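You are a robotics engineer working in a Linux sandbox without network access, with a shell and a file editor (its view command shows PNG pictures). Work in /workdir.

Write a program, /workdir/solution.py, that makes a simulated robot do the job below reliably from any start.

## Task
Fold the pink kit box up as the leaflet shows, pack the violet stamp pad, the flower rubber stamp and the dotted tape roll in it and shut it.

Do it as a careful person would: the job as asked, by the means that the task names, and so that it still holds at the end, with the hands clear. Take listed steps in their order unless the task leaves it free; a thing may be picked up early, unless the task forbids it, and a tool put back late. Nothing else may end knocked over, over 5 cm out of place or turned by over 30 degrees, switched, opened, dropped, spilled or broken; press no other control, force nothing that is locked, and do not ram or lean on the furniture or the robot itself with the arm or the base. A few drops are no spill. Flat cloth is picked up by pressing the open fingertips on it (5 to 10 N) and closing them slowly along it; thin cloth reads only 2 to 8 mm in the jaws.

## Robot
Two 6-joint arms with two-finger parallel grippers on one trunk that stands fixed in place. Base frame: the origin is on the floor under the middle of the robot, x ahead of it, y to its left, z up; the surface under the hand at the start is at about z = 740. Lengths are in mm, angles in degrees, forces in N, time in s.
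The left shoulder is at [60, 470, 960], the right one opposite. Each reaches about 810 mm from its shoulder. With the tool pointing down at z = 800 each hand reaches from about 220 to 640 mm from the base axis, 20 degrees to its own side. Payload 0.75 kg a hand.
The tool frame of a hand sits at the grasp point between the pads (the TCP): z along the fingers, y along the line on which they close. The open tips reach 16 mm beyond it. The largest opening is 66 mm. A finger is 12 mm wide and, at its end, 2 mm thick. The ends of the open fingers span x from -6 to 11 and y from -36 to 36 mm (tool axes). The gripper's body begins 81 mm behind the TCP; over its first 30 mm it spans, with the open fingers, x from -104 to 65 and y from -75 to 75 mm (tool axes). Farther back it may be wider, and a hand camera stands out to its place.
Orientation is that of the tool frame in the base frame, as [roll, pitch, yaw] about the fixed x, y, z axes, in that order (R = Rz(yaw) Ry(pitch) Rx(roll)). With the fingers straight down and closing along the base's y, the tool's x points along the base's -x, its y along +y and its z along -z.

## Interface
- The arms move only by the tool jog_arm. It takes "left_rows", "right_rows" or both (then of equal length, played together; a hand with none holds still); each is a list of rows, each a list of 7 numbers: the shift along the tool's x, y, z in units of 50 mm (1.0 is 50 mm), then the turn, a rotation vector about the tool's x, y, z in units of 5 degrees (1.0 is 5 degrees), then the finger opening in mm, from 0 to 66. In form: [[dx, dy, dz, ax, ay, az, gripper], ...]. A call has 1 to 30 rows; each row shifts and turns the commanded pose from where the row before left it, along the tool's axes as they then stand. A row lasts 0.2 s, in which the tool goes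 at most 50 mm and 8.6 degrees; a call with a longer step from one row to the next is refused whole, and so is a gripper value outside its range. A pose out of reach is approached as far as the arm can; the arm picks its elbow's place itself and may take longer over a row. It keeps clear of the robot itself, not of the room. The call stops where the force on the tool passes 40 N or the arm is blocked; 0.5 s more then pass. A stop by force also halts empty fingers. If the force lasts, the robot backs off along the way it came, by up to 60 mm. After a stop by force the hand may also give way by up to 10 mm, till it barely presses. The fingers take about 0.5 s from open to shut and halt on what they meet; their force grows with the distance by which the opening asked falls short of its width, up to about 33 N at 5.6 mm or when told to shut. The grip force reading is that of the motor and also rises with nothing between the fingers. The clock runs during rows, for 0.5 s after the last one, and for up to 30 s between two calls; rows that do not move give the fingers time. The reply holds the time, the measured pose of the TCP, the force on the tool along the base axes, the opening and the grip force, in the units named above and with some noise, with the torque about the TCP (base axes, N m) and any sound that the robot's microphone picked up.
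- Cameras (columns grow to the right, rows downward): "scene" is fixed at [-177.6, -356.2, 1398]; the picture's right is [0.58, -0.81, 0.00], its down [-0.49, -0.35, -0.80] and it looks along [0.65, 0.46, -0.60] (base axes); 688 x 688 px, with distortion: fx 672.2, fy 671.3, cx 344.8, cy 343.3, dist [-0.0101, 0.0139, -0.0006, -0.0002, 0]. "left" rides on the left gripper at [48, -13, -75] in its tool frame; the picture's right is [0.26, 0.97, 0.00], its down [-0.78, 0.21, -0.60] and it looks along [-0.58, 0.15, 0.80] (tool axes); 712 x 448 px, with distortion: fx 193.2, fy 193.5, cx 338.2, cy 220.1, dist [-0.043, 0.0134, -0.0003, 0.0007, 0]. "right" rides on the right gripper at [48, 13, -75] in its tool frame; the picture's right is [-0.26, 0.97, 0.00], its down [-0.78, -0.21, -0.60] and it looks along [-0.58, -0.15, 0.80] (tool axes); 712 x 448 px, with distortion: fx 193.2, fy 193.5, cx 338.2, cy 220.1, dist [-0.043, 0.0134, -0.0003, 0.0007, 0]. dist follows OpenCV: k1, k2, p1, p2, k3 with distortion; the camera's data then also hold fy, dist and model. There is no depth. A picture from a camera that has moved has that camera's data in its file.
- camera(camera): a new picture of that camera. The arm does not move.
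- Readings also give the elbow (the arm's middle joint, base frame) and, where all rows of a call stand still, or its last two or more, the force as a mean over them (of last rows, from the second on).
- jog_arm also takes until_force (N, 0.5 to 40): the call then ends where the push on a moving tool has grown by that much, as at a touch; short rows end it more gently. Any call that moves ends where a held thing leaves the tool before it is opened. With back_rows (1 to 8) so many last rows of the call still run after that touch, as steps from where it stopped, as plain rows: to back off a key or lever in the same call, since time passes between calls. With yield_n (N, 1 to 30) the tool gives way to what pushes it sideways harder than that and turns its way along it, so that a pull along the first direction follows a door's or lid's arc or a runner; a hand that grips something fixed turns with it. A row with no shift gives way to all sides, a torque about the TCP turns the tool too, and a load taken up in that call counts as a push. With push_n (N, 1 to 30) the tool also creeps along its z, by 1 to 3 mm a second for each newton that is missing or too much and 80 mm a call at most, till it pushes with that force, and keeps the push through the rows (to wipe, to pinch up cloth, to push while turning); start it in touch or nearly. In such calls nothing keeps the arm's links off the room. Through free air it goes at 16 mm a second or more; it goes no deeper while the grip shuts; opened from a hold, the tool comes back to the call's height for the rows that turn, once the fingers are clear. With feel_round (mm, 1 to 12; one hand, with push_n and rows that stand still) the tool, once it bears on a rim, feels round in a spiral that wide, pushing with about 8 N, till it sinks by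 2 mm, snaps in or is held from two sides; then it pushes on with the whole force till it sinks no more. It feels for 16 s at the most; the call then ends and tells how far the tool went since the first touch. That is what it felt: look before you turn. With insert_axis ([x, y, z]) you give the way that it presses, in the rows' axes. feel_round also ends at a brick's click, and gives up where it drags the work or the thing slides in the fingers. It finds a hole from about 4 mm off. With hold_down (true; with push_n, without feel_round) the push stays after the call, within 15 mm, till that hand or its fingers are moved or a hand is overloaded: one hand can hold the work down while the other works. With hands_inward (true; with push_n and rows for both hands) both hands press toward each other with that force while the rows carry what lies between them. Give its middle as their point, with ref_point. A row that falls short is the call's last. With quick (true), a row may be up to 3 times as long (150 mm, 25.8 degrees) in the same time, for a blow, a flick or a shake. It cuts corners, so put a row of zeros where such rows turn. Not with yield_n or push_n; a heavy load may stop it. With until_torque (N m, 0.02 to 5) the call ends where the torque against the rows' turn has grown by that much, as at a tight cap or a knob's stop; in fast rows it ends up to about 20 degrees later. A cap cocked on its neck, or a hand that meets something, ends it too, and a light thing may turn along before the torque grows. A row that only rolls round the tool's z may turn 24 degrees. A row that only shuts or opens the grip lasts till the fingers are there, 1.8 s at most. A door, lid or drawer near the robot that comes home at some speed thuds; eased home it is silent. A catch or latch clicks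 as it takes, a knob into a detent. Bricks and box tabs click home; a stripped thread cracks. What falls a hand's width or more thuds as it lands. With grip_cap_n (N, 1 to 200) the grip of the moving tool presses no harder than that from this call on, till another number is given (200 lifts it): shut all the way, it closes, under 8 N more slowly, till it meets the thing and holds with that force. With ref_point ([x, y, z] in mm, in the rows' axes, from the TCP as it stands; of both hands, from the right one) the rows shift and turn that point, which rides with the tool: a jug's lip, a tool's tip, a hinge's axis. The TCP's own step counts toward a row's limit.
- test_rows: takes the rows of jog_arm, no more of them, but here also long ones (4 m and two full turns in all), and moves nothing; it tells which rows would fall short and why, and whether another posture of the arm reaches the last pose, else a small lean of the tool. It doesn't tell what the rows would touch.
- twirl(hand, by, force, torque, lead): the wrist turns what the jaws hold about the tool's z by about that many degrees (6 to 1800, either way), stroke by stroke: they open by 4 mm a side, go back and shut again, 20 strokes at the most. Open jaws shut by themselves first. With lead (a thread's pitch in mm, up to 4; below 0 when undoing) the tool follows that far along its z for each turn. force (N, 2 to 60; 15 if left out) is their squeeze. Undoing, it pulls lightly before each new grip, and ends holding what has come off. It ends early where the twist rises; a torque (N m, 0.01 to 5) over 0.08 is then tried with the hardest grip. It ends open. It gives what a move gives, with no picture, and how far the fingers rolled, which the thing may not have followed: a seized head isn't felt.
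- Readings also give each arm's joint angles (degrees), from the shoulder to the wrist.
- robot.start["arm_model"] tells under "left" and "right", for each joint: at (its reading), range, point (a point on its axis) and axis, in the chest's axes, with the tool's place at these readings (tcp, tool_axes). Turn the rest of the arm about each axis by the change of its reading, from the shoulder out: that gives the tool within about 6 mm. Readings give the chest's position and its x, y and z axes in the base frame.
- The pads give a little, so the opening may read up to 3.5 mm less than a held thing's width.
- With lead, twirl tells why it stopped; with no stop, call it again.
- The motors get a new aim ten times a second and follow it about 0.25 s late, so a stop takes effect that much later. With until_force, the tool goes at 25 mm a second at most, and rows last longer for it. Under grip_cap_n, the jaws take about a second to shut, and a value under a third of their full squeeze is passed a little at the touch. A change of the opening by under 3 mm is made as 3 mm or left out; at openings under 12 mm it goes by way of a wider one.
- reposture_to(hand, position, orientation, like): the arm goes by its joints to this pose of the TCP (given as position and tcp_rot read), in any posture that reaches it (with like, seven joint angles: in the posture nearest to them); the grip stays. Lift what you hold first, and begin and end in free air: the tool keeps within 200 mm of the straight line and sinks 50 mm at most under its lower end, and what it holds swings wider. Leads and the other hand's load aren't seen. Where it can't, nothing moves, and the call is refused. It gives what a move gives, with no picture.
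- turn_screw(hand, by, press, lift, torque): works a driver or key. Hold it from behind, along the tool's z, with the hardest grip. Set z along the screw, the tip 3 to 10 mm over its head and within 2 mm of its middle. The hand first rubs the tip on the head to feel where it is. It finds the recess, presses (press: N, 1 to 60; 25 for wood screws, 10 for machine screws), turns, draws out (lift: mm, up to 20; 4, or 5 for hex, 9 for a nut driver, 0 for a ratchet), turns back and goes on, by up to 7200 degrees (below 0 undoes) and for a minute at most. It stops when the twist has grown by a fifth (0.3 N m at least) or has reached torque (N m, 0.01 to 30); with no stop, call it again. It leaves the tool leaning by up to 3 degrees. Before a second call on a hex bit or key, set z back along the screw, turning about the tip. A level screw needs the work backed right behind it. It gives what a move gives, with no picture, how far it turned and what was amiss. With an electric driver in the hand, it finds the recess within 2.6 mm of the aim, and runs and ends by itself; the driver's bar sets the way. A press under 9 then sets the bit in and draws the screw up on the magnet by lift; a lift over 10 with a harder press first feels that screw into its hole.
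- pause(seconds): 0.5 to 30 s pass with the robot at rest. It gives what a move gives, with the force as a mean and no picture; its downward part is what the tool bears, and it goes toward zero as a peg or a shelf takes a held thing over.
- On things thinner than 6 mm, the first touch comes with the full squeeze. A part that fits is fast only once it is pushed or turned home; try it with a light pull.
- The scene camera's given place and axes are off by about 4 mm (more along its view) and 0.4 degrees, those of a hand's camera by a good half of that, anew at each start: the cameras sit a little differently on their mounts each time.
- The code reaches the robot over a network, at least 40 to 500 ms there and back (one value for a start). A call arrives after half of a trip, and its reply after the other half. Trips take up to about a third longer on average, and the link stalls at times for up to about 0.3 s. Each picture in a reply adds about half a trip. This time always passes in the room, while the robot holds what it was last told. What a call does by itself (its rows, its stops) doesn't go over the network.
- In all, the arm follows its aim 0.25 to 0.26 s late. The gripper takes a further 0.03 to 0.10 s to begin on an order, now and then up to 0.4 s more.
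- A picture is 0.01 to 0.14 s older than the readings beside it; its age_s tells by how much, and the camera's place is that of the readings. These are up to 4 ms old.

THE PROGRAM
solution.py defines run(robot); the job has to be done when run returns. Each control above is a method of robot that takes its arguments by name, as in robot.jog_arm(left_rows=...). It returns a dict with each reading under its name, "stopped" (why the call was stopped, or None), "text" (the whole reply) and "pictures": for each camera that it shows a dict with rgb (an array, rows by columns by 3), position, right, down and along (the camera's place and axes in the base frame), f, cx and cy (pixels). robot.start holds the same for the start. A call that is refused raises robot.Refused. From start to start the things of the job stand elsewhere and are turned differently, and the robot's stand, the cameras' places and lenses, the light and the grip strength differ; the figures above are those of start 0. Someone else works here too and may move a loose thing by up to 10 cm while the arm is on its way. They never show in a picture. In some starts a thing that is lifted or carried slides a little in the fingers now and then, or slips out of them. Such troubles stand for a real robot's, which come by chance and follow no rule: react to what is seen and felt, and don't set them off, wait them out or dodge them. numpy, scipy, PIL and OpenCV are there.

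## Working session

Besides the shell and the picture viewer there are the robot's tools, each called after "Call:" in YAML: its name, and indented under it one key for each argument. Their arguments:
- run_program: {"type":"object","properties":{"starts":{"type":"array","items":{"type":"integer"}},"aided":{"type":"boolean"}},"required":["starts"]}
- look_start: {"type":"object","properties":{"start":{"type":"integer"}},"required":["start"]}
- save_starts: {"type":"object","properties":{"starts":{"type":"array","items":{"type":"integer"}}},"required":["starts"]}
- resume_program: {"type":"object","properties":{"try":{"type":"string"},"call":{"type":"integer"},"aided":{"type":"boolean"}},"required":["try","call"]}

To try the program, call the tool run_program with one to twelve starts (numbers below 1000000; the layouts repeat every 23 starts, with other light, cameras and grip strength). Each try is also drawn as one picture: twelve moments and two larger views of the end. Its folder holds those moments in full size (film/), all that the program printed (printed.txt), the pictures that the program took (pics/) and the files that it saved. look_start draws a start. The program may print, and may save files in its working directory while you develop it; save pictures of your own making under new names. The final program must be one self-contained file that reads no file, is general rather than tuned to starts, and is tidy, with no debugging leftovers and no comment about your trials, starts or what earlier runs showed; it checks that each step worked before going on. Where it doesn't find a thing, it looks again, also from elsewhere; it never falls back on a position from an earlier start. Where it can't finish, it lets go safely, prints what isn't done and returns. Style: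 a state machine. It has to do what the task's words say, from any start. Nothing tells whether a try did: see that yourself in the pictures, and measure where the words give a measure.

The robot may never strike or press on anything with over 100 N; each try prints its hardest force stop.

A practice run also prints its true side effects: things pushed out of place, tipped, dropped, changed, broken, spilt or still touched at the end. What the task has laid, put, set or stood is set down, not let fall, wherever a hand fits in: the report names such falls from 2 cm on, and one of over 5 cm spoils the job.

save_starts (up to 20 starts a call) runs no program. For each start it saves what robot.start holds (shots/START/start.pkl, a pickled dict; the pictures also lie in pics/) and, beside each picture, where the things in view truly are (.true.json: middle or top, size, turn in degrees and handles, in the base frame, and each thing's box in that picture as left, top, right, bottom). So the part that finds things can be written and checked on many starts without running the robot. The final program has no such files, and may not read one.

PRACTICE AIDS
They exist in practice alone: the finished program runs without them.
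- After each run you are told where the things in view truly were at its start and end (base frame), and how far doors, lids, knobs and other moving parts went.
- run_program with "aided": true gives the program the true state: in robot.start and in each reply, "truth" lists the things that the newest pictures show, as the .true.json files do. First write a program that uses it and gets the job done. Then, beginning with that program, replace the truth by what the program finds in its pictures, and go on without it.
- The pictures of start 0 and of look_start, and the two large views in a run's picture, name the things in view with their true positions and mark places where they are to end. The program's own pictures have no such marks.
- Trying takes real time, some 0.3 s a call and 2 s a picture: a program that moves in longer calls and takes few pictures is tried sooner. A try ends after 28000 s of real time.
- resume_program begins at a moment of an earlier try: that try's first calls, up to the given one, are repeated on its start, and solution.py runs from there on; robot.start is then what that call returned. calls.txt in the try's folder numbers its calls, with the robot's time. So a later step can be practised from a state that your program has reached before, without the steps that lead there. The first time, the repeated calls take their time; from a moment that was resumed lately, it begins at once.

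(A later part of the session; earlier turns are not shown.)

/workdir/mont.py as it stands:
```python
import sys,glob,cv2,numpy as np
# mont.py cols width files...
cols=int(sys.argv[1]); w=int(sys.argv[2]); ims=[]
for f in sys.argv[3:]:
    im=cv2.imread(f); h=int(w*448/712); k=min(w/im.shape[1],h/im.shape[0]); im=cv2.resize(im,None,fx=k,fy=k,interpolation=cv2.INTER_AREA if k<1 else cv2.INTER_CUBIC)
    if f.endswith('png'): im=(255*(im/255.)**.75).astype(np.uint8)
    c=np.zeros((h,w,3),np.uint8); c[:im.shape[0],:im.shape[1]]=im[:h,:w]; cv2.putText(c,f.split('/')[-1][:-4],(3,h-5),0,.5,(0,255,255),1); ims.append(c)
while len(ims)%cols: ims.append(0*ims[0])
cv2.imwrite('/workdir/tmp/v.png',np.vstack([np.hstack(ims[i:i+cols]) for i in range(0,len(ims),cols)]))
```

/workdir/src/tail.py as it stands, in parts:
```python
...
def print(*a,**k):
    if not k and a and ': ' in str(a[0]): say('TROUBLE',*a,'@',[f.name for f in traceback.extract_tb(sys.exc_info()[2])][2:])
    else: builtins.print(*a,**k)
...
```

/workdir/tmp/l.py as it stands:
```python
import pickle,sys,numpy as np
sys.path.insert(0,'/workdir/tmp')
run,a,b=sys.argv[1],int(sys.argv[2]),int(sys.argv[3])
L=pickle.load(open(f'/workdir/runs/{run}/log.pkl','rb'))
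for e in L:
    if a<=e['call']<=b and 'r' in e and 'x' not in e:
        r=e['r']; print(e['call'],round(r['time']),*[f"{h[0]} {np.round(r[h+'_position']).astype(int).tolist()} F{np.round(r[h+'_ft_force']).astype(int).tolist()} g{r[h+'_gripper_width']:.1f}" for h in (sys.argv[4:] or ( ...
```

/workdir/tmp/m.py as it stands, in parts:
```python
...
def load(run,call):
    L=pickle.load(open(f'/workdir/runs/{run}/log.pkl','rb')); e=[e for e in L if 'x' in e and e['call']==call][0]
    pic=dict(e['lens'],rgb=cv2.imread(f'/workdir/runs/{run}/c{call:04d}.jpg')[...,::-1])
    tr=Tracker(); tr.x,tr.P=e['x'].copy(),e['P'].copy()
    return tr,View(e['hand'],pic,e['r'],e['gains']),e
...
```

```bash
cd /workdir; cat src/2_vision.py | sed -n 1,330p
```

```text
# ---------------------------------------------------------------- pictures

CARD_COLOUR = np.array([.4117, .2957, .2927])
CELL = 4.                           # the plan of the table: rows go along x, columns along y
PLAN_X, PLAN_Y = np.arange(120, 780, CELL), np.arange(-600, 600, CELL)
PLAN = np.stack(np.meshgrid(PLAN_X, PLAN_Y, indexing='ij'), -1)


def project(lens, camera, points):
    """Pixels of points; those far outside the view stay outside it, on their side."""
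    d = app(inv(camera), points)
    z = np.maximum(d[..., 2], np.hypot(d[..., 0], d[..., 1]) / 2.8 + 1e-9)
    x, y = d[..., 0] / z, d[..., 1] / z
    k1, k2, p1, p2, k3 = lens['dist']
    r2 = x * x + y * y
    k = 1 + k1 * r2 + k2 * r2 ** 2 + k3 * r2 ** 3
    return np.stack([lens['f'] * (x * k + 2 * p1 * x * y + p2 * (r2 + 2 * x * x)) + lens['cx'],
                     lens['fy'] * (y * k + p1 * (r2 + 2 * y * y) + 2 * p2 * x * y) + lens['cy']], -1)


def sample(image, pixels, order=1):
    return map_coordinates(image, [pixels[..., 1], pixels[..., 0]], order=order, mode='nearest')


def peaks(profiles, places):
    """Place and height of each profile's peak."""
    j, i = np.clip(profiles.argmax(1), 1, profiles.shape[1] - 2), np.arange(len(profiles))
    a, b, c = profiles[i, j - 1], profiles[i, j], profiles[i, j + 1]
    shift = np.clip(.5 * (a - c) / np.minimum(a - 2 * b + c, -1e-9), -.5, .5)
    return places[j] + (places[1] - places[0]) * shift, b


def climb(score, start, steps, halvings):
    """Raises the score by changing one number at a time, in ever smaller steps."""
    best, top = np.array(start, float), score(start)
    for scale in .5 ** np.arange(halvings):
        for _ in range(12):
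            before = top
            for step in np.r_[np.diag(steps), -np.diag(steps)] * scale:
                value = score(best + step)
                if value > top:
                    best, top = best + step, value
            if top == before:
                break
    return best, top


def on_plan(shapes):
    """The cells of the plan under the outlines."""
    mask = np.zeros(PLAN.shape[:2], np.uint8)
    for points in shapes:
        cells = (points[:, 1::-1] - [PLAN_Y[0], PLAN_X[0]]) / CELL
        cv2.fillPoly(mask, [np.round(cells * 16).astype(np.int32)], 1, shift=4)
    return mask > 0


def plan_value(layer, points):
    return sample(layer, (np.asarray(points)[..., 1::-1] - [PLAN_Y[0], PLAN_X[0]]) / CELL)


def distance_to(mask):
    return distance_transform_edt(~mask) * CELL if mask.any() else np.full(mask.shape, 999.)


class View:
    """A hand camera's picture with the arm's readings, and the hues that tell things apart."""

    def __init__(self, hand, picture, reading, gains):
        self.hand, self.lens = hand, picture
        U, _, V = np.linalg.svd(np.stack([picture['right'], picture['down'], picture['along']], 1))
        self.q, self.tool = read_joints(reading, hand), read_pose(reading, hand)
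        self.mount = inv(self.tool) @ pose(U @ V, picture['position'])
        self.opening = reading[hand + '_gripper_width']
        self.rgb = cv2.GaussianBlur(picture['rgb'].astype(np.float32), (0, 0), .6) * np.float32(gains)
        total = self.rgb.sum(-1)
        self.light = total / 3
        self.red = (self.rgb[..., 0] - self.rgb[..., 1]) / (total + 20)
        self.warm = (self.rgb[..., 1] - self.rgb[..., 2]) / (total + 20)
        lit = self.light[np.abs(self.red) > .04]
        self.level = np.percentile(lit, 70) if len(lit) > 50 else 120
        dark = (self.light < .5 * self.level) & (np.abs(self.red - .005) < .045) | (self.light < .25 * self.level)
        self.dark = cv2.dilate(cv2.morphologyEx(np.uint8(dark), cv2.MORPH_OPEN, np.ones((3, 3))), np.ones((3, 3)))
        self.pink = self.red - np.maximum(self.warm - .06, 0)
        pink = self.red - np.maximum(self.warm - .045, 0) - np.maximum(-self.warm - .04, 0)
        self.card = np.clip((pink - .035) / .04, -1, 1) * (1 - self.dark)    # 1 card, -1 not, 0 unknown

    def paint(self, camera, shapes):
        mask = np.zeros(self.light.shape, np.uint8)
        for points in shapes:
            cv2.fillPoly(mask, [np.round(project(self.lens, camera, points) * 16).astype(np.int32)], 1, shift=4)
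        return mask

    def from_above(self, camera, layer, height):
        """A layer of the picture laid out on the plan; 0 where it is out of view or seen too flat."""
        points = np.dstack([PLAN, np.full(PLAN.shape[:2], height)])
        pixels = project(self.lens, camera, points).astype(np.float32)
        steep = norm(PLAN - camera[:2, 3], axis=-1) < 2 * (camera[2, 3] - height)
        return cv2.remap(layer.astype(np.float32), pixels[..., 0], pixels[..., 1], cv2.INTER_LINEAR) * steep


def total_under(layer, mask):
    return cv2.mean(layer, mask)[0] * cv2.countNonZero(mask)


# ---------------------------------------------------------------- tracking the box and the arms' errors

# The state: six joint errors and six camera errors for each arm, the box's place and turn, the hinges,
# and the shake of the one picture.
ARM, BOX, ANGLES, SHAKE, SIZE = {'left': 0, 'right': 12}, 24, 30, 44, 50
FINGER_EDGES = [((-1.6, .2, 16), (-23.7, 6.3, -45), 14), ((7.9, 4.1, 16), (16.4, 21.2, -25), 12),
                ((0, .1, 16.3), (6, .1, 16.3), 3)]
CARRIES = np.array([[hinge in lineage(name) for hinge in HINGES] for name in NAMES])


def edge_samples():
    """Points along the panels' edges, with their outward normals, panels and edge numbers."""
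    rows = []
    for k, name in enumerate(NAMES):
        corners = np.array(PANELS[name][3], float)
        for j, (a, b) in enumerate(zip(corners, np.roll(corners, -1, 0))):
            length = norm(b - a)
            for t in np.linspace(3 / length, 1 - 3 / length, int(length / 5) if length >= 8 else 0):
                rows.append(([*(a + t * (b - a)), 0], unit([b[1] - a[1], a[0] - b[0], 0]), k, 20 * k + j))
    return [np.array(column) for column in zip(*rows)]


EDGE_POINT, EDGE_NORMAL, EDGE_PANEL, EDGE_NUMBER = edge_samples()


def twists(frame, x, states):
    """Small motions of frame(x), in its own axes, per unit of each listed state."""
    back, out = inv(frame(x)), np.zeros((6, SIZE))
    for i in states:
        D = back @ frame(x + 1e-5 * np.eye(SIZE)[i])
        out[:, i] = np.array([*D[:3, 3], D[2, 1], D[0, 2], D[1, 0]]) / 1e-5
    return out


def edge_rows(frame, points, slopes, motions):
    """How far edges that are fixed in the frame move in the picture as the frame makes these motions."""
    return np.c_[slopes @ frame[:3, :3], np.cross(points - frame[:3, 3], slopes) @ frame[:3, :3]] @ motions


def edge_pixels(view, camera, points, tangents):
    """Pixels of edge points, the edges' normals there, and pixels moved along them per mm."""
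    pixels = project(view.lens, camera, points)
    G = np.stack([project(view.lens, camera, points + .01 * e) - pixels for e in np.eye(3)], -1) / .01
    t = np.einsum('nij,nj->ni', G, tangents)
    normals = np.c_[t[:, 1], -t[:, 0]] / (norm(t, axis=1)[:, None] + 1e-12)
    return pixels, normals, np.einsum('ni,nij->nj', normals, G)


class Tracker:
    """A Kalman filter that fits the card's and the fingers' outlines to the pictures."""

    def __init__(self):
        self.x, self.postures = np.zeros(SIZE), {}
        self.x[BOX:BOX + 3] = 400, 100, TABLE + HALF
        arm = [*rad([1.5, 1.5, 1.5, 3, 3, 3]), 2.5, 2.5, 3, *rad([.2] * 3)]
        self.P = np.diag(np.array(arm * 2 + [30, 30, .3, 1e-4, 1e-4, rad(6)] + [1e-4] * 20) ** 2)

    def box(self, x=None):
        b = (self.x if x is None else x)[BOX:ANGLES]
        return pose(Rz(b[5]) @ Ry(b[4]) @ Rx(b[3]), b[:3])

    def angles(self, x=None):
        return dict(zip(HINGES, deg((self.x if x is None else x)[ANGLES:SHAKE])))

    def poses(self, x=None):
        return panel_poses(self.box(x), self.angles(x))

    def crease(self, name):
        return crease(self.poses(), name)

    def offsets(self, hand):
        return self.x[ARM[hand]:ARM[hand] + 6]

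    def reset(self, i, value, sigma):
        self.x[i] = value
        self.P[i, :] = self.P[:, i] = 0
        self.P[i, i] = sigma ** 2

    def expect(self, name, angle, sigma):
        self.reset(ANGLES + HINGES.index(name), rad(angle), rad(sigma))

    def place(self, box):
        self.x[[BOX, BOX + 1, BOX + 5]] = box[0, 3], box[1, 3], rad(yaw_of(box))

    def loosen(self, shift):
        """Allows for the box having slid by about so much."""
        free = [BOX, BOX + 1, BOX + 5]
        self.P[free, free] += np.array([shift, shift, rad(shift / 3)]) ** 2

    def true_pose(self, hand, q, tool, x=None):
        errors = (self.x if x is None else x)[ARM[hand]:ARM[hand] + 6]
        return fk(hand, q + errors) @ inv(fk(hand, q)) @ tool

    def mount(self, view, x):
        errors = x[ARM[view.hand] + 6:ARM[view.hand] + 12]
        return pose(p=errors[:3]) @ view.mount @ pose(turn(errors[3:]))

    def camera(self, view, x=None):
        x = self.x if x is None else x
        shake = pose(turn(x[SHAKE + 3:]), x[SHAKE:SHAKE + 3])
        return self.true_pose(view.hand, view.q, view.tool, x) @ self.mount(view, x) @ shake

    def finger_edges(self, view, x, reach):
        """Measures the fingers' edges: sensitivities, pixel errors and weights."""
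        rows = []
        for side, (a, b, count) in product((-1, 1), FINGER_EDGES):
            a, b, core = [np.array([p[0], side * (p[1] + view.opening / 2), p[2]]) for p in (a, b, (3, 1, 0))]
            rows += [(a + t * (b - a), unit(b - a), core) for t in np.linspace(.07, .97, count)]
        points, tangents, cores = [np.array(column) for column in zip(*rows)]
        camera, first = self.mount(view, x), ARM[view.hand] + 6
        pixels, normals, slopes = edge_pixels(view, camera, points, tangents)
        sign = np.sign((normals * (pixels - project(view.lens, camera, cores))).sum(1))[:, None]
        places = np.arange(-reach - 1.5, reach + 1.6, .5)
        light = sample(view.light, pixels[:, None] + (normals * sign)[:, None] * places[:, None])
        errors, strength = peaks((light[:, 4:] - light[:, :-4]) / (light[:, :-4] + 30), places[2:-2])
        J = -edge_rows(camera, points, slopes * sign, twists(lambda y: self.mount(view, y), x, range(first, first + 6)))
        ok = strength > .35
        return J[ok], errors[ok], np.full(ok.sum(), 3.)

    def skyline(self, view, x):
        """The card's edge points that should be seen against something else."""
        camera, poses = self.camera(view, x), self.poses(x)
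        T = np.array([poses[name] for name in NAMES])[EDGE_PANEL]
        middle = np.einsum('nij,nj->ni', T[:, :3, :3], EDGE_POINT) + T[:, :3, 3]
        outward, face = np.einsum('nij,nj->ni', T[:, :3, :3], EDGE_NORMAL), T[:, :3, 2]
        sight, tangents = camera[:3, 3] - middle, np.cross(face, outward)
        lift = face * (HALF * np.sign((sight * face).sum(1)) * ((sight * outward).sum(1) <= 0))[:, None]
        points, beyond = middle + lift, np.cross(tangents, sight)
        beyond *= (np.sign((beyond * (outward + lift)).sum(1)) / (norm(beyond, axis=1) + 1e-9))[:, None]
        pixels, normals, slopes = edge_pixels(view, camera, points, tangents)
        sign = np.where((slopes * beyond).sum(1) < 0, -1, 1)[:, None]
        ok = ((pixels > 4) & (pixels < np.array(view.light.shape[::-1]) - 5)).all(1)
        ok &= sight @ camera[:3, 2] < -.35 * norm(sight, axis=1)
        for gap in (np.full(len(ok), 2.), np.maximum(4 / (norm(slopes, axis=1) + 1e-9), 4)):
            ok[ok] = ~hidden(poses, camera[:3, 3], points[ok] + beyond[ok] * gap[ok, None])
        return [a[ok] for a in (points, pixels, normals * sign, slopes * sign, EDGE_PANEL, EDGE_NUMBER)]

    def card_edges(self, view, x, sigmas):
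        """Measures the card's edges: sensitivities, pixel errors, weights, tolerances; and how many are due."""
        points, pixels, normals, slopes, panel, number = self.skyline(view, x)
        if len(points) < 10:
            return np.zeros((0, SIZE)), ZERO[:0], ZERO[:0], ZERO[:0], 0
        own, poses = [*range(ARM[view.hand], ARM[view.hand] + 12), *range(SHAKE, SIZE)], self.poses(x)
        J = edge_rows(self.box(x), points, slopes, twists(self.box, x, range(BOX, ANGLES)))
        J -= edge_rows(self.camera(view, x), points, slopes, twists(lambda y: self.camera(view, y), x, own))
        for j, name in enumerate(HINGES):
            F = crease(poses, name)
            J[:, ANGLES + j] = CARRIES[panel, j] * (np.cross(points - F[:3, 3], F[:3, 1]) * slopes).sum(1)
        reach = np.clip(sigmas * np.sqrt(((J @ self.P) * J).sum(1)), 2.5, 40)[:, None]
        places = np.arange(-np.ceil(reach.max()) - 2, np.ceil(reach.max()) + 2.1, .5)
        line = pixels[:, None] + normals[:, None] * places[:, None]
        pink, dark, places = sample(view.pink, line), sample(view.dark, line, 0), places[2:-2]
        inner, outer = pink[:, :-4], pink[:, 4:]
        void = (dark[:, :-4] + dark[:, 4:] > 0) | (inner < .01) | (outer > .03) | (np.abs(places) > reach + 1)
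        errors, strength = peaks(np.where(void, 0, inner - outer) * (1 - .3 * np.abs(places) / (reach + 1)), places)
        ok = strength > .03
        weights = 4 / (1 + np.bincount(number[ok], minlength=number.max() + 1)[number] / 4)
        due = (~dark[:, 2:-2][:, np.abs(places) < 2.6].any(1)).sum()
        return J[ok], errors[ok], weights[ok], np.maximum(reach[ok, 0] / 5, .5), due

    def update(self, view, fingers=False):
        """Takes a picture in if the model can be fitted to it, and tells whether it could."""
        joints = np.arange(6) + ARM[view.hand]
        moved = np.abs(view.q - self.postures.get(view.hand, view.q + 1)).max()
        self.P[joints, joints] += rad(.25) ** 2 * min(moved / .5, 1)
        self.postures[view.hand] = view.q
        for i, sigma in enumerate([.3] * 3 + [rad(.08)] * 3):
            self.reset(SHAKE + i, 0, sigma)
        x = self.x
        for _ in range(3):
            x, information, view.fit = self.fit(view, x, fingers)
            if view.fit > .85:
                break
        if view.fit < .5:
            return False
        P = np.linalg.inv(information)
        self.x, self.P = x, (P + P.T) / 2
        return True

    def fit(self, view, x, fingers):
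        """A robust fit from x on, in ever narrower searches; also gives the share of the edges that it meets."""
        prior = np.linalg.inv(self.P)
        for k, sigmas in enumerate((3, 2.5, 1.7, 1.2, .8, .5, .3, .15, .05)):
            J, errors, weights, tolerance, due = self.card_edges(view, x, sigmas)
            count, power, step = len(errors), 1 if k < 4 else 2, np.zeros(SIZE)
            if fingers:
                more = self.finger_edges(view, x, max(2, 12 - 2 * k))
                J, errors, weights = [np.r_[a, b] for a, b in zip((J, errors, weights), more)]
                tolerance = np.r_[tolerance, np.full(len(errors) - count, max(.5, 2.5 - .5 * k))]
            for _ in range(8):
                w = weights * (.5 / tolerance / (1 + ((errors - J @ step) / tolerance) ** 2)) ** power
                information = J.T @ (J * w[:, None]) + prior
                step = np.linalg.solve(information, J.T @ (w * errors) - prior @ (x - self.x))
            x = x + step
        return x, information, (np.abs(errors - J @ step)[:count] < 1.2).sum() / max(due, 25)

    def search(self, view):
        """Looks for the box, folded as it is, anywhere on the table."""
        seen, found = view.from_above(self.camera(view), view.card, TABLE + HALF), []
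        seen, half = np.pad(seen, 80), 80
        for yaw in range(0, 360, 5):
            shapes = outlines(panel_poses(flat_pose(PLAN_X[half], PLAN_Y[half], yaw, 0), self.angles()))
            card = on_plan(shapes)[:2 * half + 1, :2 * half + 1]
            template = card - .7 * (~card & (distance_to(card) < 24))
            _, top, _, (j, i) = cv2.minMaxLoc(cv2.matchTemplate(np.float32(seen), np.float32(template), cv2.TM_CCORR))
            found.append((top, PLAN_X[i], PLAN_Y[j], yaw))
        self.place(flat_pose(*max(found)[1:], 0))

    def match(self, views, hinges):
        """Moves the box and the given hinges (name: range) till the model covers the pictures' pink."""
        cameras, count = [self.camera(view) for view in views], len(hinges)
        free = [BOX, BOX + 1, BOX + 5] + [ANGLES + HINGES.index(name) for name in hinges]
        low, high = rad(np.reshape(list(hinges.values()), (count, 2))).T

        def state(values):
            x = self.x.copy()
            x[free] = *values[:3], *np.clip(values[3:], low, high)
            return x

        def cover(values):
            x = state(values)
            change = norm((x - self.x)[BOX:BOX + 2]) + np.abs(deg(x - self.x)[BOX + 5:SHAKE]).sum()
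            shapes = outlines(self.poses(x))
            return sum(total_under(v.card, v.paint(c, shapes)) for v, c in zip(views, cameras)) - 1.5 * change
        grid = list(product(*[np.arange(a, b + .01, rad(3 * count)) for a, b in zip(low, high)]))
        fits = [climb(cover, self.x[free], [12, 12, rad(4)] + [rad(4)] * count, 4)]
```

```bash
cd /workdir; sed -n 330,360p src/2_vision.py; python3 tmp/l.py 059_start20 790 845 | cut -c1-110; python3 mont.py 2 712 runs/059_start20/v0828.jpg runs/059_start20/v0844.jpg runs/059_start20/c0828.jpg runs/059_start20/c0844.jpg
```

```text
        fits = [climb(cover, self.x[free], [12, 12, rad(4)] + [rad(4)] * count, 4)]
        for start in (self.x[free], fits[0][0]) if hinges else ():
            start = max((np.r_[start[:3], angles] for angles in grid), key=cover)
            fits.append(climb(cover, start, [12, 12, rad(4)] + [rad(4)] * count, 4))
        x = state(max(fits, key=lambda fit: fit[1])[0])
        self.place(self.box(x))
        self.loosen(4)
        for name in hinges:
            self.expect(name, self.angles(x)[name], 4)

    def has_moved(self, view):
        """Whether the picture's pink puts the box somewhere else."""
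        before = self.x.copy(), self.P.copy()
        self.match([view], {})
        shift = norm((self.x - before[0])[BOX:BOX + 2])
        self.x, self.P = before
        return shift > 9


# ---------------------------------------------------------------- the table and the things to pack

class Table:
    """A plan of the table top: how far it goes, and where other things stand on it."""

    def __init__(self, tracker, views):
        card = on_plan(outlines(tracker.poses()))
        ring = ~card & (distance_to(card) < 30)
        layers = [[view.from_above(tracker.camera(view), layer * (1 - view.dark), TABLE)
                   for layer in (1, view.red, view.warm, view.light / view.level)] for view in views]
        seen, red, warm, light = np.moveaxis(np.array(layers), 1, 0)
        seen = seen > .99
790 2008 l [265, 405, 1016] F[0, 0, 1] g66.0 r [285, -90, 963] F[4, 7, -1] g66.0
792 2013 l [265, 405, 1016] F[0, 0, 0] g66.0 r [385, -156, 951] F[8, 6, -1] g0.0
793 2015 l [265, 405, 1016] F[0, 0, 1] g66.0 r [387, -158, 827] F[0, 1, 4] g0.0
795 2017 l [265, 405, 1016] F[-1, 0, 0] g66.0 r [385, -159, 815] F[2, 0, 4] g0.0
796 2018 l [265, 405, 1016] F[0, 0, 1] g66.0 r [384, -159, 816] F[-5, -4, 2] g0.0
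797 2019 l [265, 405, 1016] F[-1, 0, 0] g66.0 r [384, -158, 810] F[0, -1, 2] g0.0
798 2020 l [265, 405, 1016] F[0, -1, 0] g66.0 r [383, -158, 809] F[0, -2, 3] g0.0
799 2021 l [265, 405, 1016] F[-1, 0, 0] g66.0 r [383, -158, 808] F[-1, -2, 6] g0.0
800 2022 l [265, 405, 1016] F[-1, 0, 1] g66.0 r [383, -158, 808] F[-3, -4, 8] g0.0
801 2023 l [265, 405, 1016] F[0, 1, 0] g66.0 r [383, -158, 808] F[2, 0, 13] g0.0
802 2028 l [383, 150, 949] F[-6, 5, -1] g20.1 r [383, -158, 807] F[2, 0, 13] g0.0
803 2030 l [386, 152, 883] F[2, -1, 4] g20.1 r [383, -158, 807] F[2, 0, 13] g0.0
804 2032 l [384, 153, 852] F[3, -1, 5] g20.1 r [383, -158, 807] F[1, 0, 12] g0.0
805 2033 l [380, 86, 877] F[0, 2, -6] g20.1 r [383, -158, 807] F[-1, 0, 11] g0.0
806 2035 l [379, 39, 891] F[-8, 8, 1] g20.1 r [383, -158, 808] F[1, 0, 12] g0.0
807 2037 l [378, -6, 890] F[-9, 10, 0] g20.1 r [383, -158, 808] F[1, -1, 13] g0.0
808 2039 l [380, -36, 878] F[-8, 11, 1] g20.1 r [383, -158, 808] F[0, 0, 13] g0.0
809 2040 l [380, -63, 855] F[-8, 14, 2] g20.1 r [383, -158, 807] F[0, 0, 13] g0.0
810 2041 l [380, -67, 849] F[-9, 13, 3] g20.1 r [383, -158, 807] F[0, 1, 13] g0.0
811 2042 l [380, -68, 849] F[-8, 14, 2] g20.1 r [384, -157, 808] F[1, 0, -4] g0.0
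812 2045 l [380, -69, 849] F[-7, 10, 3] g20.1 r [382, -181, 848] F[6, 5, -6] g0.0
813 2046 l [382, -95, 847] F[-9, 17, 8] g20.1 r [385, -188, 846] F[5, -2, -7] g0.0
814 2049 l [382, -96, 847] F[-5, 10, 7] g20.1 r [387, -150, 832] F[-6, -7, 1] g0.0
815 2053 l [382, -106, 831] F[-11, 18, 11] g20.1 r [387, -160, 810] F[2, -4, -2] g0.0
816 2055 l [381, -105, 819] F[-6, 10, 4] g20.1 r [382, -193, 851] F[8, 5, -6] g0.0
817 2057 l [380, -107, 797] F[-6, 9, 5] g20.1 r [382, -194, 851] F[6, 5, -5] g0.0
818 2058 l [380, -106, 797] F[1, -2, 12] g20.1 r [382, -194, 851] F[6, 3, -4] g0.0
819 2089 l [380, -106, 797] F[-2, 2, 12] g20.1 r [382, -196, 853] F[2, 1, -2] g0.0
820 2110 l [380, -107, 797] F[0, 1, 13] g20.1 r [382, -196, 854] F[1, 1, -1] g0.0
821 2110 l [380, -107, 797] F[-1, 3, -4] g20.1 r [382, -196, 854] F[1, 1, -2] g0.0
822 2115 l [379, -106, 831] F[-1, 1, -7] g20.1 r [382, -196, 854] F[0, 1, -1] g0.0
823 2122 l [268, 404, 1020] F[6, -4, 3] g20.1 r [382, -196, 854] F[1, 1, -1] g0.0
824 2123 l [268, 404, 1020] F[6, -3, 3] g20.1 r [384, -195, 856] F[-2, -1, -4] g0.0
825 2129 l [267, 405, 1019] F[4, -2, 1] g20.1 r [382, -48, 962] F[-10, -13, -4] g65.7
827 2136 l [266, 405, 1019] F[2, -2, -1] g20.1 r [281, -90, 962] F[7, 9, 0] g65.7
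829 2142 l [266, 405, 1019] F[3, -1, 0] g20.1 r [267, -400, 1017] F[6, 4, 1] g65.7
830 2149 l [411, -91, 882] F[-13, 17, -1] g20.1 r [266, -400, 1016] F[4, 2, 2] g65.7
831 2151 l [385, -129, 849] F[-10, 17, 0] g20.1 r [266, -400, 1016] F[4, 3, 0] g65.7
832 2152 l [387, -128, 824] F[-2, 2, 2] g20.1 r [266, -400, 1016] F[3, 3, 1] g65.7
833 2154 l [386, -132, 800] F[-9, 14, 4] g20.1 r [266, -400, 1016] F[3, 2, 1] g65.7
834 2155 l [386, -132, 800] F[-8, 13, 4] g20.1 r [266, -400, 1016] F[2, 2, 2] g65.7
835 2185 l [386, -133, 799] F[-2, 4, 2] g20.1 r [265, -401, 1016] F[1, 1, -1] g65.7
836 2206 l [386, -133, 798] F[-1, 1, 2] g20.1 r [265, -401, 1016] F[0, 1, 0] g65.7
837 2207 l [385, -140, 811] F[-1, 3, 0] g20.1 r [265, -401, 1016] F[1, 1, 0] g65.7
838 2212 l [382, -136, 830] F[-5, 7, 0] g20.1 r [265, -401, 1016] F[0, 0, 0] g65.7
839 2219 l [345, 326, 1032] F[7, -4, 3] g20.1 r [265, -401, 1016] F[0, 0, 0] g65.7
840 2221 l [264, 402, 1015] F[6, -3, 2] g20.1 r [265, -401, 1016] F[2, -1, 0] g65.7
841 2227 l [264, 403, 1014] F[4, -3, 2] g20.1 r [396, -75, 962] F[-9, -12, -3] g65.7
843 2231 l [263, 403, 1014] F[4, -2, 1] g20.1 r [286, -113, 962] F[7, 8, 0] g65.7
845 2236 l [263, 403, 1014] F[2, -2, 0] g20.1 r [266, -398, 1020] F[5, 3, 2] g65.7
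```

View /workdir/tmp/v.png

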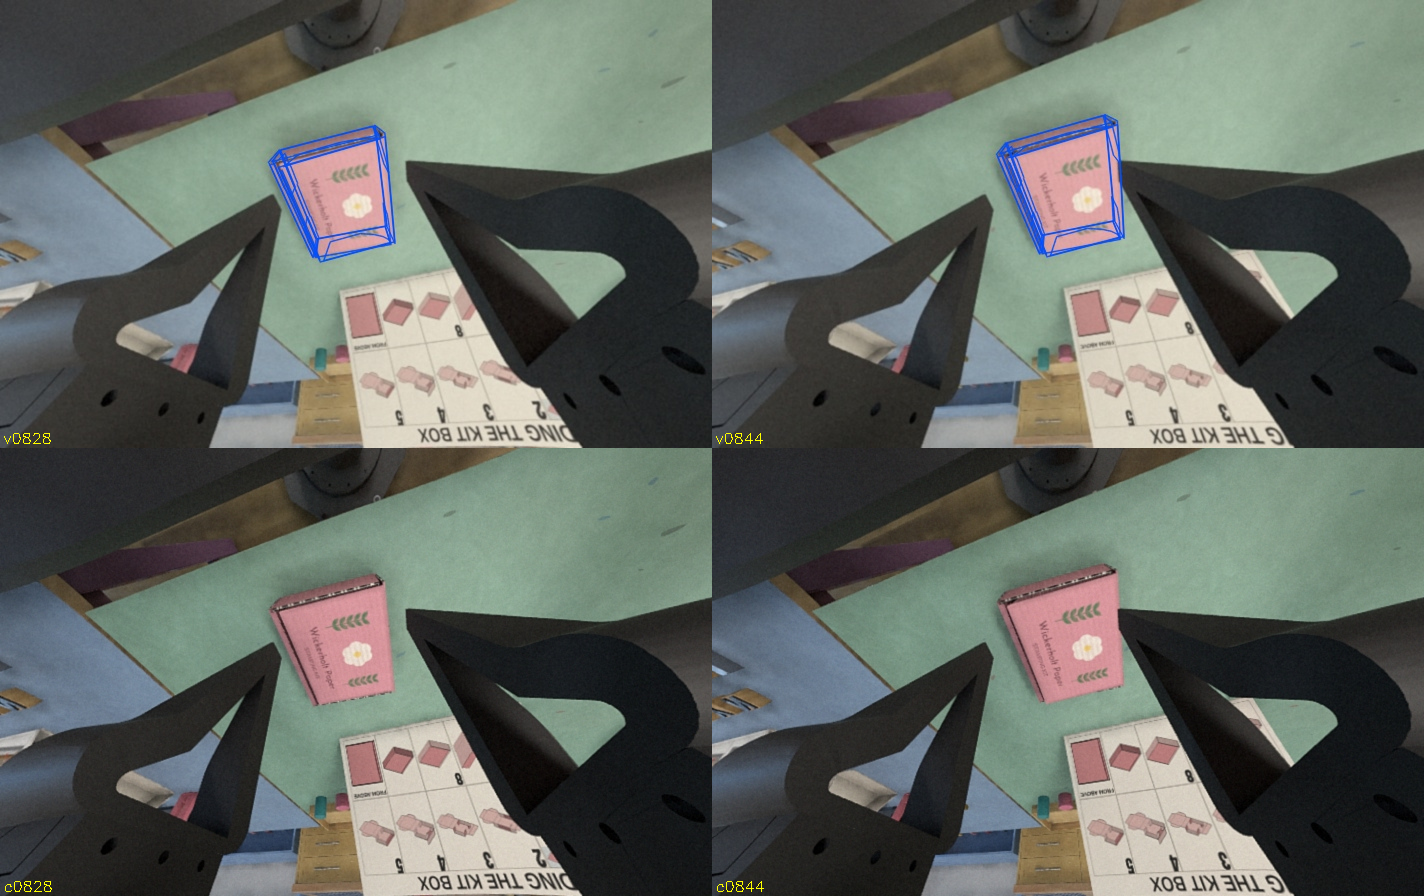

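```bash
cd /workdir; ls runs/059_start20 | grep -v "^[cv]0" ; sed -n 829,840p runs/059_start20/calls.txt | cut -c1-250; python3 - <<'E'
import pickle,numpy as np
L=pickle.load(open('/workdir/runs/059_start20/log.pkl','rb'))
for e in L:
    if (816<=e['call']<=822 or 829<=e['call']<=839) and 'x' not in e and 'r' in e:
        r=e['r']; print(e['call'],r['left_joint angles'],r['left_position'],r['left_tcp_rot'],r['left_ft_force'], [l for l in r['text'].splitlines() if not any(k in l for k in ('left_','right_','chest','time'))][:3])
E
```

```text
calls.txt
dev.txt
film
film.png
log.pkl
m0.pkl
m121.pkl
m182.pkl
m293.pkl
m322.pkl
m350.pkl
m40.pkl
m404.pkl
m431.pkl
m498.pkl
m558.pkl
m616.pkl
m674.pkl
m720.pkl
m786.pkl
pics
printed.txt
solution.py
829 2142.1 s jog_arm
830 2148.9 s jog_arm
831 2150.7 s jog_arm
832 2152.3 s jog_arm
833 2153.7 s jog_arm
834 2154.6 s jog_arm
835 2185.3 s pause
836 2206.1 s pause
837 2207.2 s jog_arm
838 2212.0 s jog_arm
839 2218.7 s jog_arm
840 2221.1 s jog_arm
816 [54.6, 57.4, 0.0, 49.0, 27.5, 51.1, 126.6] [380.9, -104.8, 819.2] [179.2, -32.9, -94.4] [-6.5, 9.7, 4.0] ["right joints allow a turn about the tool's z of: [200.0, -140.0]"]
817 [55.0, 60.2, 0.0, 47.4, 26.7, 50.2, 127.0] [379.9, -106.9, 797.3] [179.4, -32.0, -94.5] [-6.3, 8.6, 4.7] ["left joints allow a turn about the tool's z of: [300.0, -40.0]"]
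818 [54.9, 60.3, 0.0, 47.2, 26.6, 50.6, 127.1] [380.1, -106.4, 796.8] [179.2, -31.8, -94.5] [1.3, -1.5, 11.6] ["left joints allow a turn about the tool's z of: [300.0, -40.0]"]
819 [54.9, 60.4, 0.0, 47.0, 26.7, 50.8, 127.1] [380.2, -106.5, 796.7] [179.1, -31.8, -94.4] [-1.6, 1.9, 12.1] []
820 [54.9, 60.4, 0.0, 47.0, 26.7, 50.8, 127.1] [380.2, -106.6, 796.7] [179.0, -31.8, -94.3] [-0.4, 1.1, 13.1] []
821 [55.0, 60.5, 0.0, 46.7, 26.5, 50.8, 127.3] [380.0, -107.2, 797.4] [179.2, -31.8, -94.4] [-1.0, 3.4, -3.5] ["left joints allow a turn about the tool's z of: [300.0, -40.0]"]
822 [55.0, 57.6, 0.0, 45.4, 24.6, 55.2, 130.0] [379.2, -105.8, 831.3] [178.9, -31.1, -94.3] [-1.0, 1.2, -6.6] ["left joints allow a turn about the tool's z of: [300.0, -40.0]"]
829 [18.1, -24.4, 0.0, 121.9, -0.7, 85.9, -4.2] [265.8, 405.4, 1018.8] [179.6, -3.5, 157.7] [2.8, -1.4, 0.2] ["right joints allow a turn about the tool's z of: [170.0, -170.0]"]
830 [52.5, 58.9, 0.0, 32.2, 20.0, 68.1, 122.2] [410.9, -90.9, 882.2] [-173.6, -27.7, -107.7] [-12.6, 17.2, -0.6] ["left joints allow a turn about the tool's z of: [290.0, -50.0]"]
831 [55.7, 67.4, 0.0, 22.8, 22.1, 66.8, 135.1] [385.1, -129.2, 849.4] [179.3, -31.5, -95.7] [-10.4, 17.0, 0.1] ["left joints allow a turn about the tool's z of: [310.0, -40.0]"]
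832 [55.5, 66.5, 0.0, 29.7, 23.6, 60.4, 132.8] [386.6, -128.1, 823.6] [179.4, -32.2, -95.0] [-2.1, 1.7, 2.0] ["left joints allow a turn about the tool's z of: [300.0, -40.0]"]
833 [55.8, 70.1, 0.0, 27.0, 23.6, 59.5, 132.2] [386.4, -131.7, 800.3] [179.7, -32.1, -95.6] [-8.6, 13.9, 3.7] ["left joints allow a turn about the tool's z of: [0.0, 0.0]"]
834 [55.8, 70.1, 0.0, 27.0, 23.6, 59.5, 132.2] [386.4, -131.9, 800.3] [179.8, -32.2, -95.6] [-7.8, 12.9, 4.1] ['left hand out of reach, approached as far as the arm can: row 1 (row 1: joint 2 at its end (1 is at the shoulder); short by 22.0 mm and 3.0 degrees)', "left joints allow a turn about the tool's z of: [300.0, -40.0]"]
835 [55.8, 70.4, 0.0, 26.6, 23.5, 59.4, 132.2] [386.1, -132.8, 798.7] [179.9, -32.2, -95.8] [-1.8, 3.6, 1.7] []
836 [55.9, 70.5, 0.0, 26.6, 23.5, 59.3, 132.2] [386.0, -132.8, 798.0] [179.9, -32.2, -95.7] [-0.7, 1.3, 1.7] []
837 [56.3, 71.3, 0.0, 22.7, 23.2, 60.9, 133.4] [384.8, -140.5, 811.4] [-179.4, -33.3, -96.2] [-1.1, 3.3, 0.2] ["left joints allow a turn about the tool's z of: [300.0, -40.0]"]
838 [56.4, 71.9, 0.0, 17.2, 21.4, 67.3, 136.2] [382.1, -136.0, 830.1] [179.6, -31.4, -95.9] [-4.6, 7.0, -0.2] ["left joints allow a turn about the tool's z of: [100.0, -30.0]"]
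839 [24.5, -8.3, 0.0, 105.0, 4.0, 81.7, 19.5] [344.9, 325.5, 1031.6] [-175.8, 0.2, 175.6] [7.2, -4.2, 2.7] ["left joints allow a turn about the tool's z of: [190.0, -150.0]"]
```

```bash
cd /workdir; for r in runs/05*; do if grep -q "shut the lid" $r/dev.txt 2>/dev/null; then echo -n "$(basename $r) "; for k in " lw " " rw " " f "; do grep "insp" $r/dev.txt | grep -- "$k" | tail -1 | grep -o -- "$k[^ ]*" | tr '\n' ' '; done; grep "sweep" $r/dev.txt | tail -1 | awk '{printf "top %s ", $3}'; awk '/shut the lid/{f=1} f&&/insp/{printf "| %s %s %s %s ", $6,$7,$8,$9}' $r/dev.txt; echo; fi; done; grep -h "flap" runs/059_start20/printed.txt | head; python3 - <<'E'
import pickle
L=pickle.load(open('/workdir/runs/059_start20/log.pkl','rb'))
e=[e for e in L if 'x' in e][-1]
for k,v in e['truth'].items(): print(k,{a:b for a,b in v.items() if a not in('name','box')})
E
```

```text
053_start0  lw 89/87.5  rw 105/103.4  f 79/78.4 top 130 | l -2/0.5 bw 41/44.3 | l -1/0.5 bw 40/44.3 | l -0/0.5 bw 41/44.3 | l 5/0.5 bw 36/44.3 | l 6/0.5 bw 35/44.3 
053_start2  lw 95/93.6  rw 104/102.8  f 81/81.5 top 130 | l 3/0.5 bw 41/43.5 | l 28/46.6 bw 63/49.1 | l 29/46.6 bw 63/49.1 | l 29/46.6 bw 62/49.1 | l 29/46.6 bw 62/49.1 
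053_start7  lw 90/89.2  rw 104/102.9  f 77/76.5 top 130 | l 1/0.5 bw 41/43.4 | l 85/83.0 bw 85/86.6 
055_start16  lw 93/92.0  rw 94/93.0  f 78/77.5 top 128 | l 3/0.2 bw 42/44.0 | l 91/95.2 bw 86/87.6 
055_start27  lw 92/91.1  rw 99/98.7  f 77/76.6 top 128 | l 0/0.5 bw 43/44.7 | l 90/94.0 bw 89/87.6 
055_start28  lw 92/91.3  rw 96/94.2  f 79/78.8 top 128 | l 1/0.5 bw 42/44.6 | l 90/93.9 bw 90/87.5 
059_start10  lw 91/90.2  rw 96/94.1  f 79/78.5 top 128 | l 0/0.6 bw 43/44.4 | l 90/92.3 bw 89/87.4 
059_start12  lw 94/93.6  rw 101/100.2  f 81/80.6 top 128 | l 1/0.4 bw 43/44.2 | l 93/95.0 bw 88/87.6 
059_start14  lw 92/91.3  rw 94/93.2  f 75/74.8 top 128 | l 1/0.4 bw 43/44.4 | l 92/94.5 bw 85/87.6 
059_start17  lw 93/92.0  rw 96/94.4  f 78/77.5 top 128 | l 1/0.6 bw 44/45.1 | l 93/95.2 bw 85/87.6 
059_start18  lw 93/90.4  rw 102/100.5  f 80/78.6 top 128 | l 5/0.6 bw 42/44.8 | l 93/95.1 bw 82/87.6 
059_start19  lw 92/91.5  rw 98/96.9  f 78/78.1 top 128 | l 2/0.5 bw 43/44.7 | l 92/94.2 bw 85/87.6 
059_start20  lw 93/91.9  rw 93/92.6  f 79/78.6 top 128 | l 0/0.6 bw 44/44.7 | l 87/91.6 bw 85/87.3 | l 87/88.3 bw 87/87.0 
059_start21  lw 92/91.0  rw 95/93.6  f 79/78.3 top 128 | l 2/0.6 bw 43/45.1 | l 92/94.6 bw 86/87.6 
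059_start22  lw 91/88.9  rw 95/93.6  f 79/78.7 top 128 | l 1/0.5 bw 44/44.5 | l 90/93.3 bw 84/87.5 
059_start8  lw 94/92.9  rw 98/96.9  f 77/76.6 top 128 | l 2/0.5 bw 42/44.8 | l 91/94.6 bw 90/87.6 
059_start9  lw 93/92.0  rw 95/94.7  f 78/77.9 top 128 | l 1/0.5 bw 44/44.7 | l 93/94.9 bw 86/87.6 
pink kit box {'centre': [385.0, -112.0, 741.0], 'size': [183.0, 143.0, 3.0], 'yaw': -3.0, 'tilt': 0, 'foot_top_z': [740.0, 743.0]}
violet stamp pad {'centre': [386.0, -103.0, 751.0], 'size': [70.0, 46.0, 17.0], 'yaw': -92.0, 'tilt': 0, 'foot_top_z': [743.0, 760.0]}
inside {'top': [386.0, -110.0, 743.0], 'size': [156.0, 106.0], 'yaw': -3.0}
flower rubber stamp {'centre': [331.0, -106.0, 752.0], 'size': [42.0, 42.0, 19.0], 'yaw': -3.0, 'tilt': 0, 'foot_top_z': [743.0, 762.0]}
dotted tape roll {'centre': [440.0, -109.0, 752.0], 'size': [45.0, 45.0, 18.0], 'yaw': -138.0, 'tilt': 0, 'foot_top_z': [743.0, 761.0]}
left wing {'centre': [299.0, -104.0, 778.0], 'handles': [[298.0, -117.0, 764.0]], 'moves': 'turns', 'axis': [-0.05, -1.0, 0.08], 'pivot': [299.0, -100.0, 796.0], 'now': 89.8, 'shut_open': [90.0, 0.0]}
lid {'centre': [386.0, -104.0, 796.0], 'moves': 'turns', 'axis': [1.0, -0.05, 0.0], 'pivot': [389.0, -38.0, 790.0], 'now': 88.3, 'shut_open': [90.0, 0.0]}
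left side {'centre': [294.0, -107.0, 766.0], 'moves': 'turns', 'axis': [0.05, 1.0, 0.0], 'pivot': [294.0, -107.0, 741.0], 'now': 89.7, 'shut_open': [90.0, 0.0]}
left back ear {'centre': [325.0, -40.0, 766.0], 'handles': [[346.0, -41.0, 756.0]], 'moves': 'turns', 'axis': [0.01, 0.0, -1.0], 'pivot': [297.0, -39.0, 767.0], 'now': 89.4, 'shut_open': [90.0, 0.0]}
wall top {'centre': [382.0, -180.0, 791.0], 'moves': 'turns', 'axis': [-1.0, 0.05, 0.0], 'pivot': [382.0, -184.0, 790.0], 'now': 80.7, 'shut_open': [90.0, 0.0]}
left front ear {'centre': [320.0, -177.0, 766.0], 'handles': [[343.0, -178.0, 756.0]], 'moves': 'turns', 'axis': [-0.01, 0.0, 1.0], 'pivot': [291.0, -175.0, 767.0], 'now': 89.6, 'shut_open': [90.0, 0.0]}
flap {'centre': [383.0, -171.0, 781.0], 'handles': [[383.0, -172.0, 768.0]], 'moves': 'turns', 'axis': [1.0, -0.05, 0.0], 'pivot': [383.0, -170.0, 801.0], 'now': 90.3, 'shut_open': [90.0, 0.0]}
inner wall {'centre': [382.0, -176.0, 767.0], 'handles': [[382.0, -176.0, 751.0]], 'moves': 'turns', 'axis': [-1.0, 0.05, 0.0], 'pivot': [382.0, -177.0, 792.0], 'now': 98.4, 'shut_open': [90.0, 0.0]}
front wall {'centre': [382.0, -183.0, 766.0], 'moves': 'turns', 'axis': [-1.0, 0.05, 0.0], 'pivot': [382.0, -183.0, 741.0], 'now': 89.5, 'shut_open': [90.0, 0.0]}
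back wall {'centre': [389.0, -39.0, 766.0], 'moves': 'turns', 'axis': [1.0, -0.05, 0.0], 'pivot': [389.0, -40.0, 741.0], 'now': 87.0, 'shut_open': [90.0, 0.0]}
right wing {'centre': [472.0, -112.0, 778.0], 'handles': [[471.0, -125.0, 764.0]], 'moves': 'turns', 'axis': [0.05, 1.0, -0.08], 'pivot': [473.0, -108.0, 796.0], 'now': 92.1, 'shut_open': [90.0, 0.0]}
```

```bash
cd /workdir; cat tmp/t.py | head -30; cat tmp/ed.py; sed -n 1,110p src/1_geometry.py | grep -n "PANELS\|LID\|WALL\|lid\|flap\|wing" 
```

```text
import pickle,sys
run=sys.argv[1]; L=pickle.load(open(f'/workdir/runs/{run}/log.pkl','rb'))
for e in L:
    if e['call'] in map(int,sys.argv[2:]) and 'r' in e and 'x' not in e: print(e['call'],'\n'.join(l for l in e['r']['text'].splitlines() if not l.startswith(('left_','right_','chest','time')))[:600], e['r']['left_position'], e['r']['right_position'])
def sub(f,a,b,n=1):
    import glob
    p=glob.glob(f'/workdir/src/{f}*')[0]; s=open(p).read(); assert s.count(a)==n,(f,s.count(a),a[:60]); open(p,'w').write(s.replace(a,b))
def cut(f,a,b,new):
    "replaces from a up to (not including) b; b None: to the end"
    import glob
    p=glob.glob(f'/workdir/src/{f}*')[0]; s=open(p).read(); assert s.count(a)==1,(f,s.count(a),a[:60]); i=s.index(a); j=s.index(b,i+1) if b else len(s); open(p,'w').write(s[:i]+new+s[j:])
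```

```bash
cd /workdir; sed -n 60,150p src/1_geometry.py
```

```text
def pose(R=np.eye(3), p=ZERO):
    T = np.eye(4)
    T[:3, :3], T[:3, 3] = R, p
    return T


def flat_pose(x, y, yaw, z):
    return pose(Rz(rad(yaw)), [x, y, z])


def yaw_of(T):
    return deg(np.arctan2(T[1, 0], T[0, 0]))


def inv(T):
    return pose(T[:3, :3].T, -T[:3, :3].T @ T[:3, 3])


def app(T, points):
    return np.asarray(points, float) @ T[:3, :3].T + T[:3, 3]


def up(T, height):
    return pose(p=[0, 0, height]) @ T


def at(R, place, point):
    """The pose with axes R that has the given point of the tool at the place."""
    return pose(R, np.asarray(place, float) - R @ np.asarray(point, float))


def between(A, B, t):
    return pose(A[:3, :3] @ turn(t * turn_of(A[:3, :3].T @ B[:3, :3])), A[:3, 3] + t * (B[:3, 3] - A[:3, 3]))


def fingers_down(closing):
    y = unit([closing[0], closing[1], 0])
    return np.stack([np.cross(y, DOWN), y, DOWN], 1)


def pointing(bearing, tilt, roll=0):
    """Tool axes with the fingers tilted from straight down toward the bearing."""
    return Rz(rad(bearing)) @ Ry(rad(90 - tilt)) @ Rx(rad(roll)) @ TOOL_AXES


def lowest_tip(R, opening, side=0):
    """The lowest point of the fingertips, or of the one on the given side, in tool axes."""
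    def lowest(values, axis):
        return values.mean() if abs(R[2, axis]) < .02 else values[np.argmin(values * R[2, axis])]
    ys = np.array([side] if side else [-1, 1]) * opening / 2
    return np.array([lowest(np.array([-6., 11]), 0), lowest(ys, 1), TIP])


def shoulder(hand):
    return np.array([60., 470. if hand == 'left' else -470., 960.])


def bearing(hand, place):
    return deg(np.arctan2(place[1] - shoulder(hand)[1], place[0] - shoulder(hand)[0]))


def chain(hand, q):
    """The tool's pose, and a point and the axis of each joint."""
    s = -1 if hand == 'left' else 1
    start, R0 = shoulder(hand), Rz(s * q[0])
    R1 = R0 @ Ry(q[1])
    elbow, R2 = start + R1 @ [UPPER_ARM[0], 0, UPPER_ARM[1]], R1 @ Ry(q[2] - np.pi / 2)
    wrist, R3 = elbow + R2[:, 0] * FOREARM, R2 @ Rx(s * q[3])
    R4 = R3 @ Ry(q[4])
    T = pose(R4 @ Rx(s * q[5]) @ TOOL_AXES, wrist + R4[:, 0] * WRIST)
    axes = [[0, 0, s], R0[:, 1], R0[:, 1], s * R2[:, 0], R3[:, 1], s * R4[:, 0]]
    return T, np.array([start, start, elbow, wrist, wrist, wrist]), np.array(axes)


def fk(hand, q):
    return chain(hand, q)[0]


def ik(hand, T):
    """The joints for a pose, with the elbow up and the wrist bent down; None out of reach."""
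    s = -1 if hand == 'left' else 1
    w = T[:3, 3] - T[:3, 2] * WRIST - shoulder(hand)
    out, upper = np.hypot(w[0], w[1]), norm(UPPER_ARM)
    cosine = (upper ** 2 + w @ w - FOREARM ** 2) / (2 * upper * norm(w))
    if abs(cosine) >= 1:
        return None
    rise = np.arctan2(w[2], out) + np.arccos(cosine)
    dip = np.arctan2(upper * np.sin(rise) - w[2], out - upper * np.cos(rise))
    yaw, lift = np.arctan2(w[1], w[0]), np.arctan2(UPPER_ARM[1], UPPER_ARM[0]) - rise
```

```bash
cd /workdir; sed -n 168,261p src/1_geometry.py
```

```text
    return [(-x, y) for x, y in outline[::-1]]


HALF = 1.4                          # half the card's thickness
SIDE = [(91.5, -68.3), (141, -68.3), (141, 68.3), (91.5, 68.3)]
BACK_EAR = [(95, 68.3), (139, 68.3), (139, 105.5), (128.7, 125), (95, 125)]
FRONT_EAR = [(95, -68.3), (95, -128.8), (129, -128.8), (139, -108), (139, -68.3)]
WING = [(87, 127.3), (96, 129.3), (105.3, 135.6), (116, 148.7), (128, 172), (128, 231), (87, 247.5)]
TAB = [(33, -174.8), (35, -177.8), (66, -177.8), (68, -174.8), (86, -174.8), (88.5, -127.3)]
# name: parent, a point and the axis of the crease, outline; as they lie in the flat blank, front at -y
PANELS = {
    'base': (None, None, None, [(-91.5, -71.5), (91.5, -71.5), (91.5, 71.5), (-91.5, 71.5)]),
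    'right side': ('base', (91.5, 0), (0, -1), SIDE),
    'left side': ('base', (-91.5, 0), (0, 1), mirrored(SIDE)),
    'right back ear': ('right side', (0, 68.3), (1, 0), BACK_EAR),
    'left back ear': ('left side', (0, 68.3), (1, 0), mirrored(BACK_EAR)),
    'right front ear': ('right side', (0, -68.3), (-1, 0), FRONT_EAR),
    'left front ear': ('left side', (0, -68.3), (-1, 0), mirrored(FRONT_EAR)),
    'front wall': ('base', (0, -71.5), (-1, 0), [(-92, -120.7), (92, -120.7), (92, -71.5), (-92, -71.5)]),
    'wall top': ('front wall', (0, -120.7), (-1, 0),
                 [(-88.5, -127.3), (88.5, -127.3), (88.5, -120.7), (-88.5, -120.7)]),
    'inner wall': ('wall top', (0, -127.3), (-1, 0), mirrored(TAB) + TAB),
    'back wall': ('base', (0, 71.5), (1, 0), [(-92, 71.5), (92, 71.5), (92, 120.7), (-92, 120.7)]),
    'lid': ('back wall', (0, 120.7), (1, 0), [(-87.8, 120.7), (87.8, 120.7), (87.8, 254.1), (-87.8, 254.1)]),
    'right wing': ('lid', (87, 0), (0, -1), WING),
    'left wing': ('lid', (-87, 0), (0, 1), mirrored(WING)),
    'flap': ('lid', (0, 253.3), (1, 0), [(-82.4, 253.3), (82.4, 253.3), (70.4, 294.3), (-70.4, 294.3)]),
}
NAMES = list(PANELS)
HINGES = NAMES[1:]
DEPTH = {'right side': 49.5, 'left side': 49.5, 'right wing': 41, 'left wing': 41, 'flap': 41, 'wall top': 54.1}
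KEEPS = .6                          # the share of a bend that a crease keeps
WALL, LID = 49.2, 133.              # height of the front and back walls, length of the lid


def panel_poses(box, angles):
    poses = {'base': box}
    for name in HINGES:
        parent, point, axis, _ = PANELS[name]
        R, p = turn(np.array([*axis, 0.]) * rad(angles.get(name, 0))), np.array([*point, 0.])
        poses[name] = poses[parent] @ pose(R, p - R @ p)
    return poses


def crease(poses, name):
    """Axes on a crease: x toward the panel as it lies flat, y along the crease, z off its parent."""
    parent, point, axis, _ = PANELS[name]
    axis = np.array([*axis, 0.])
    return poses[parent] @ pose(np.stack([np.cross(-DOWN, axis), -axis, -DOWN], 1), [*point, 0])


def radial(angle):
    """In a crease's axes: the way along a panel that stands at the angle, and the way it folds."""
    c, s = np.cos(rad(angle)), np.sin(rad(angle))
    return np.array([c, 0, s]), np.array([-s, 0, c])


def lineage(name):
    return [] if name == 'base' else lineage(PANELS[name][0]) + [name]


def subdivided(outline, parts=5):
    a = np.array(outline, float)
    t = np.arange(parts)[None, :, None] / parts
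    points = (a[:, None] * (1 - t) + np.roll(a, -1, 0)[:, None] * t).reshape(-1, 2)
    return np.c_[points, np.zeros(len(points))]


RIMS = {name: subdivided(PANELS[name][3]) for name in NAMES}


def outlines(poses):
    return [app(poses[name], RIMS[name]) for name in NAMES]


def inside(outline, xy):
    a = np.array(outline, float)
    b, x, y = np.roll(a, -1, 0), xy[:, 0:1], xy[:, 1:2]
    with np.errstate(all='ignore'):
        left = x < a[:, 0] + (y - a[:, 1]) * (b[:, 0] - a[:, 0]) / (b[:, 1] - a[:, 1])
    return (((a[:, 1] > y) != (b[:, 1] > y)) & left).sum(1) % 2 == 1


def hidden(poses, eye, points):
    """Whether the rays from the eye through the points meet any panel."""
    met = np.zeros(len(points), bool)
    for name in NAMES:
        back = inv(poses[name])
        e, p = app(back, eye), app(back, points)
        t = e[2] / np.where(np.abs(e[2] - p[:, 2]) < 1e-9, 1e-9, e[2] - p[:, 2])
        met |= (t > 0) & inside(PANELS[name][3], (e + t[:, None] * (p - e))[:, :2])
    return met
```

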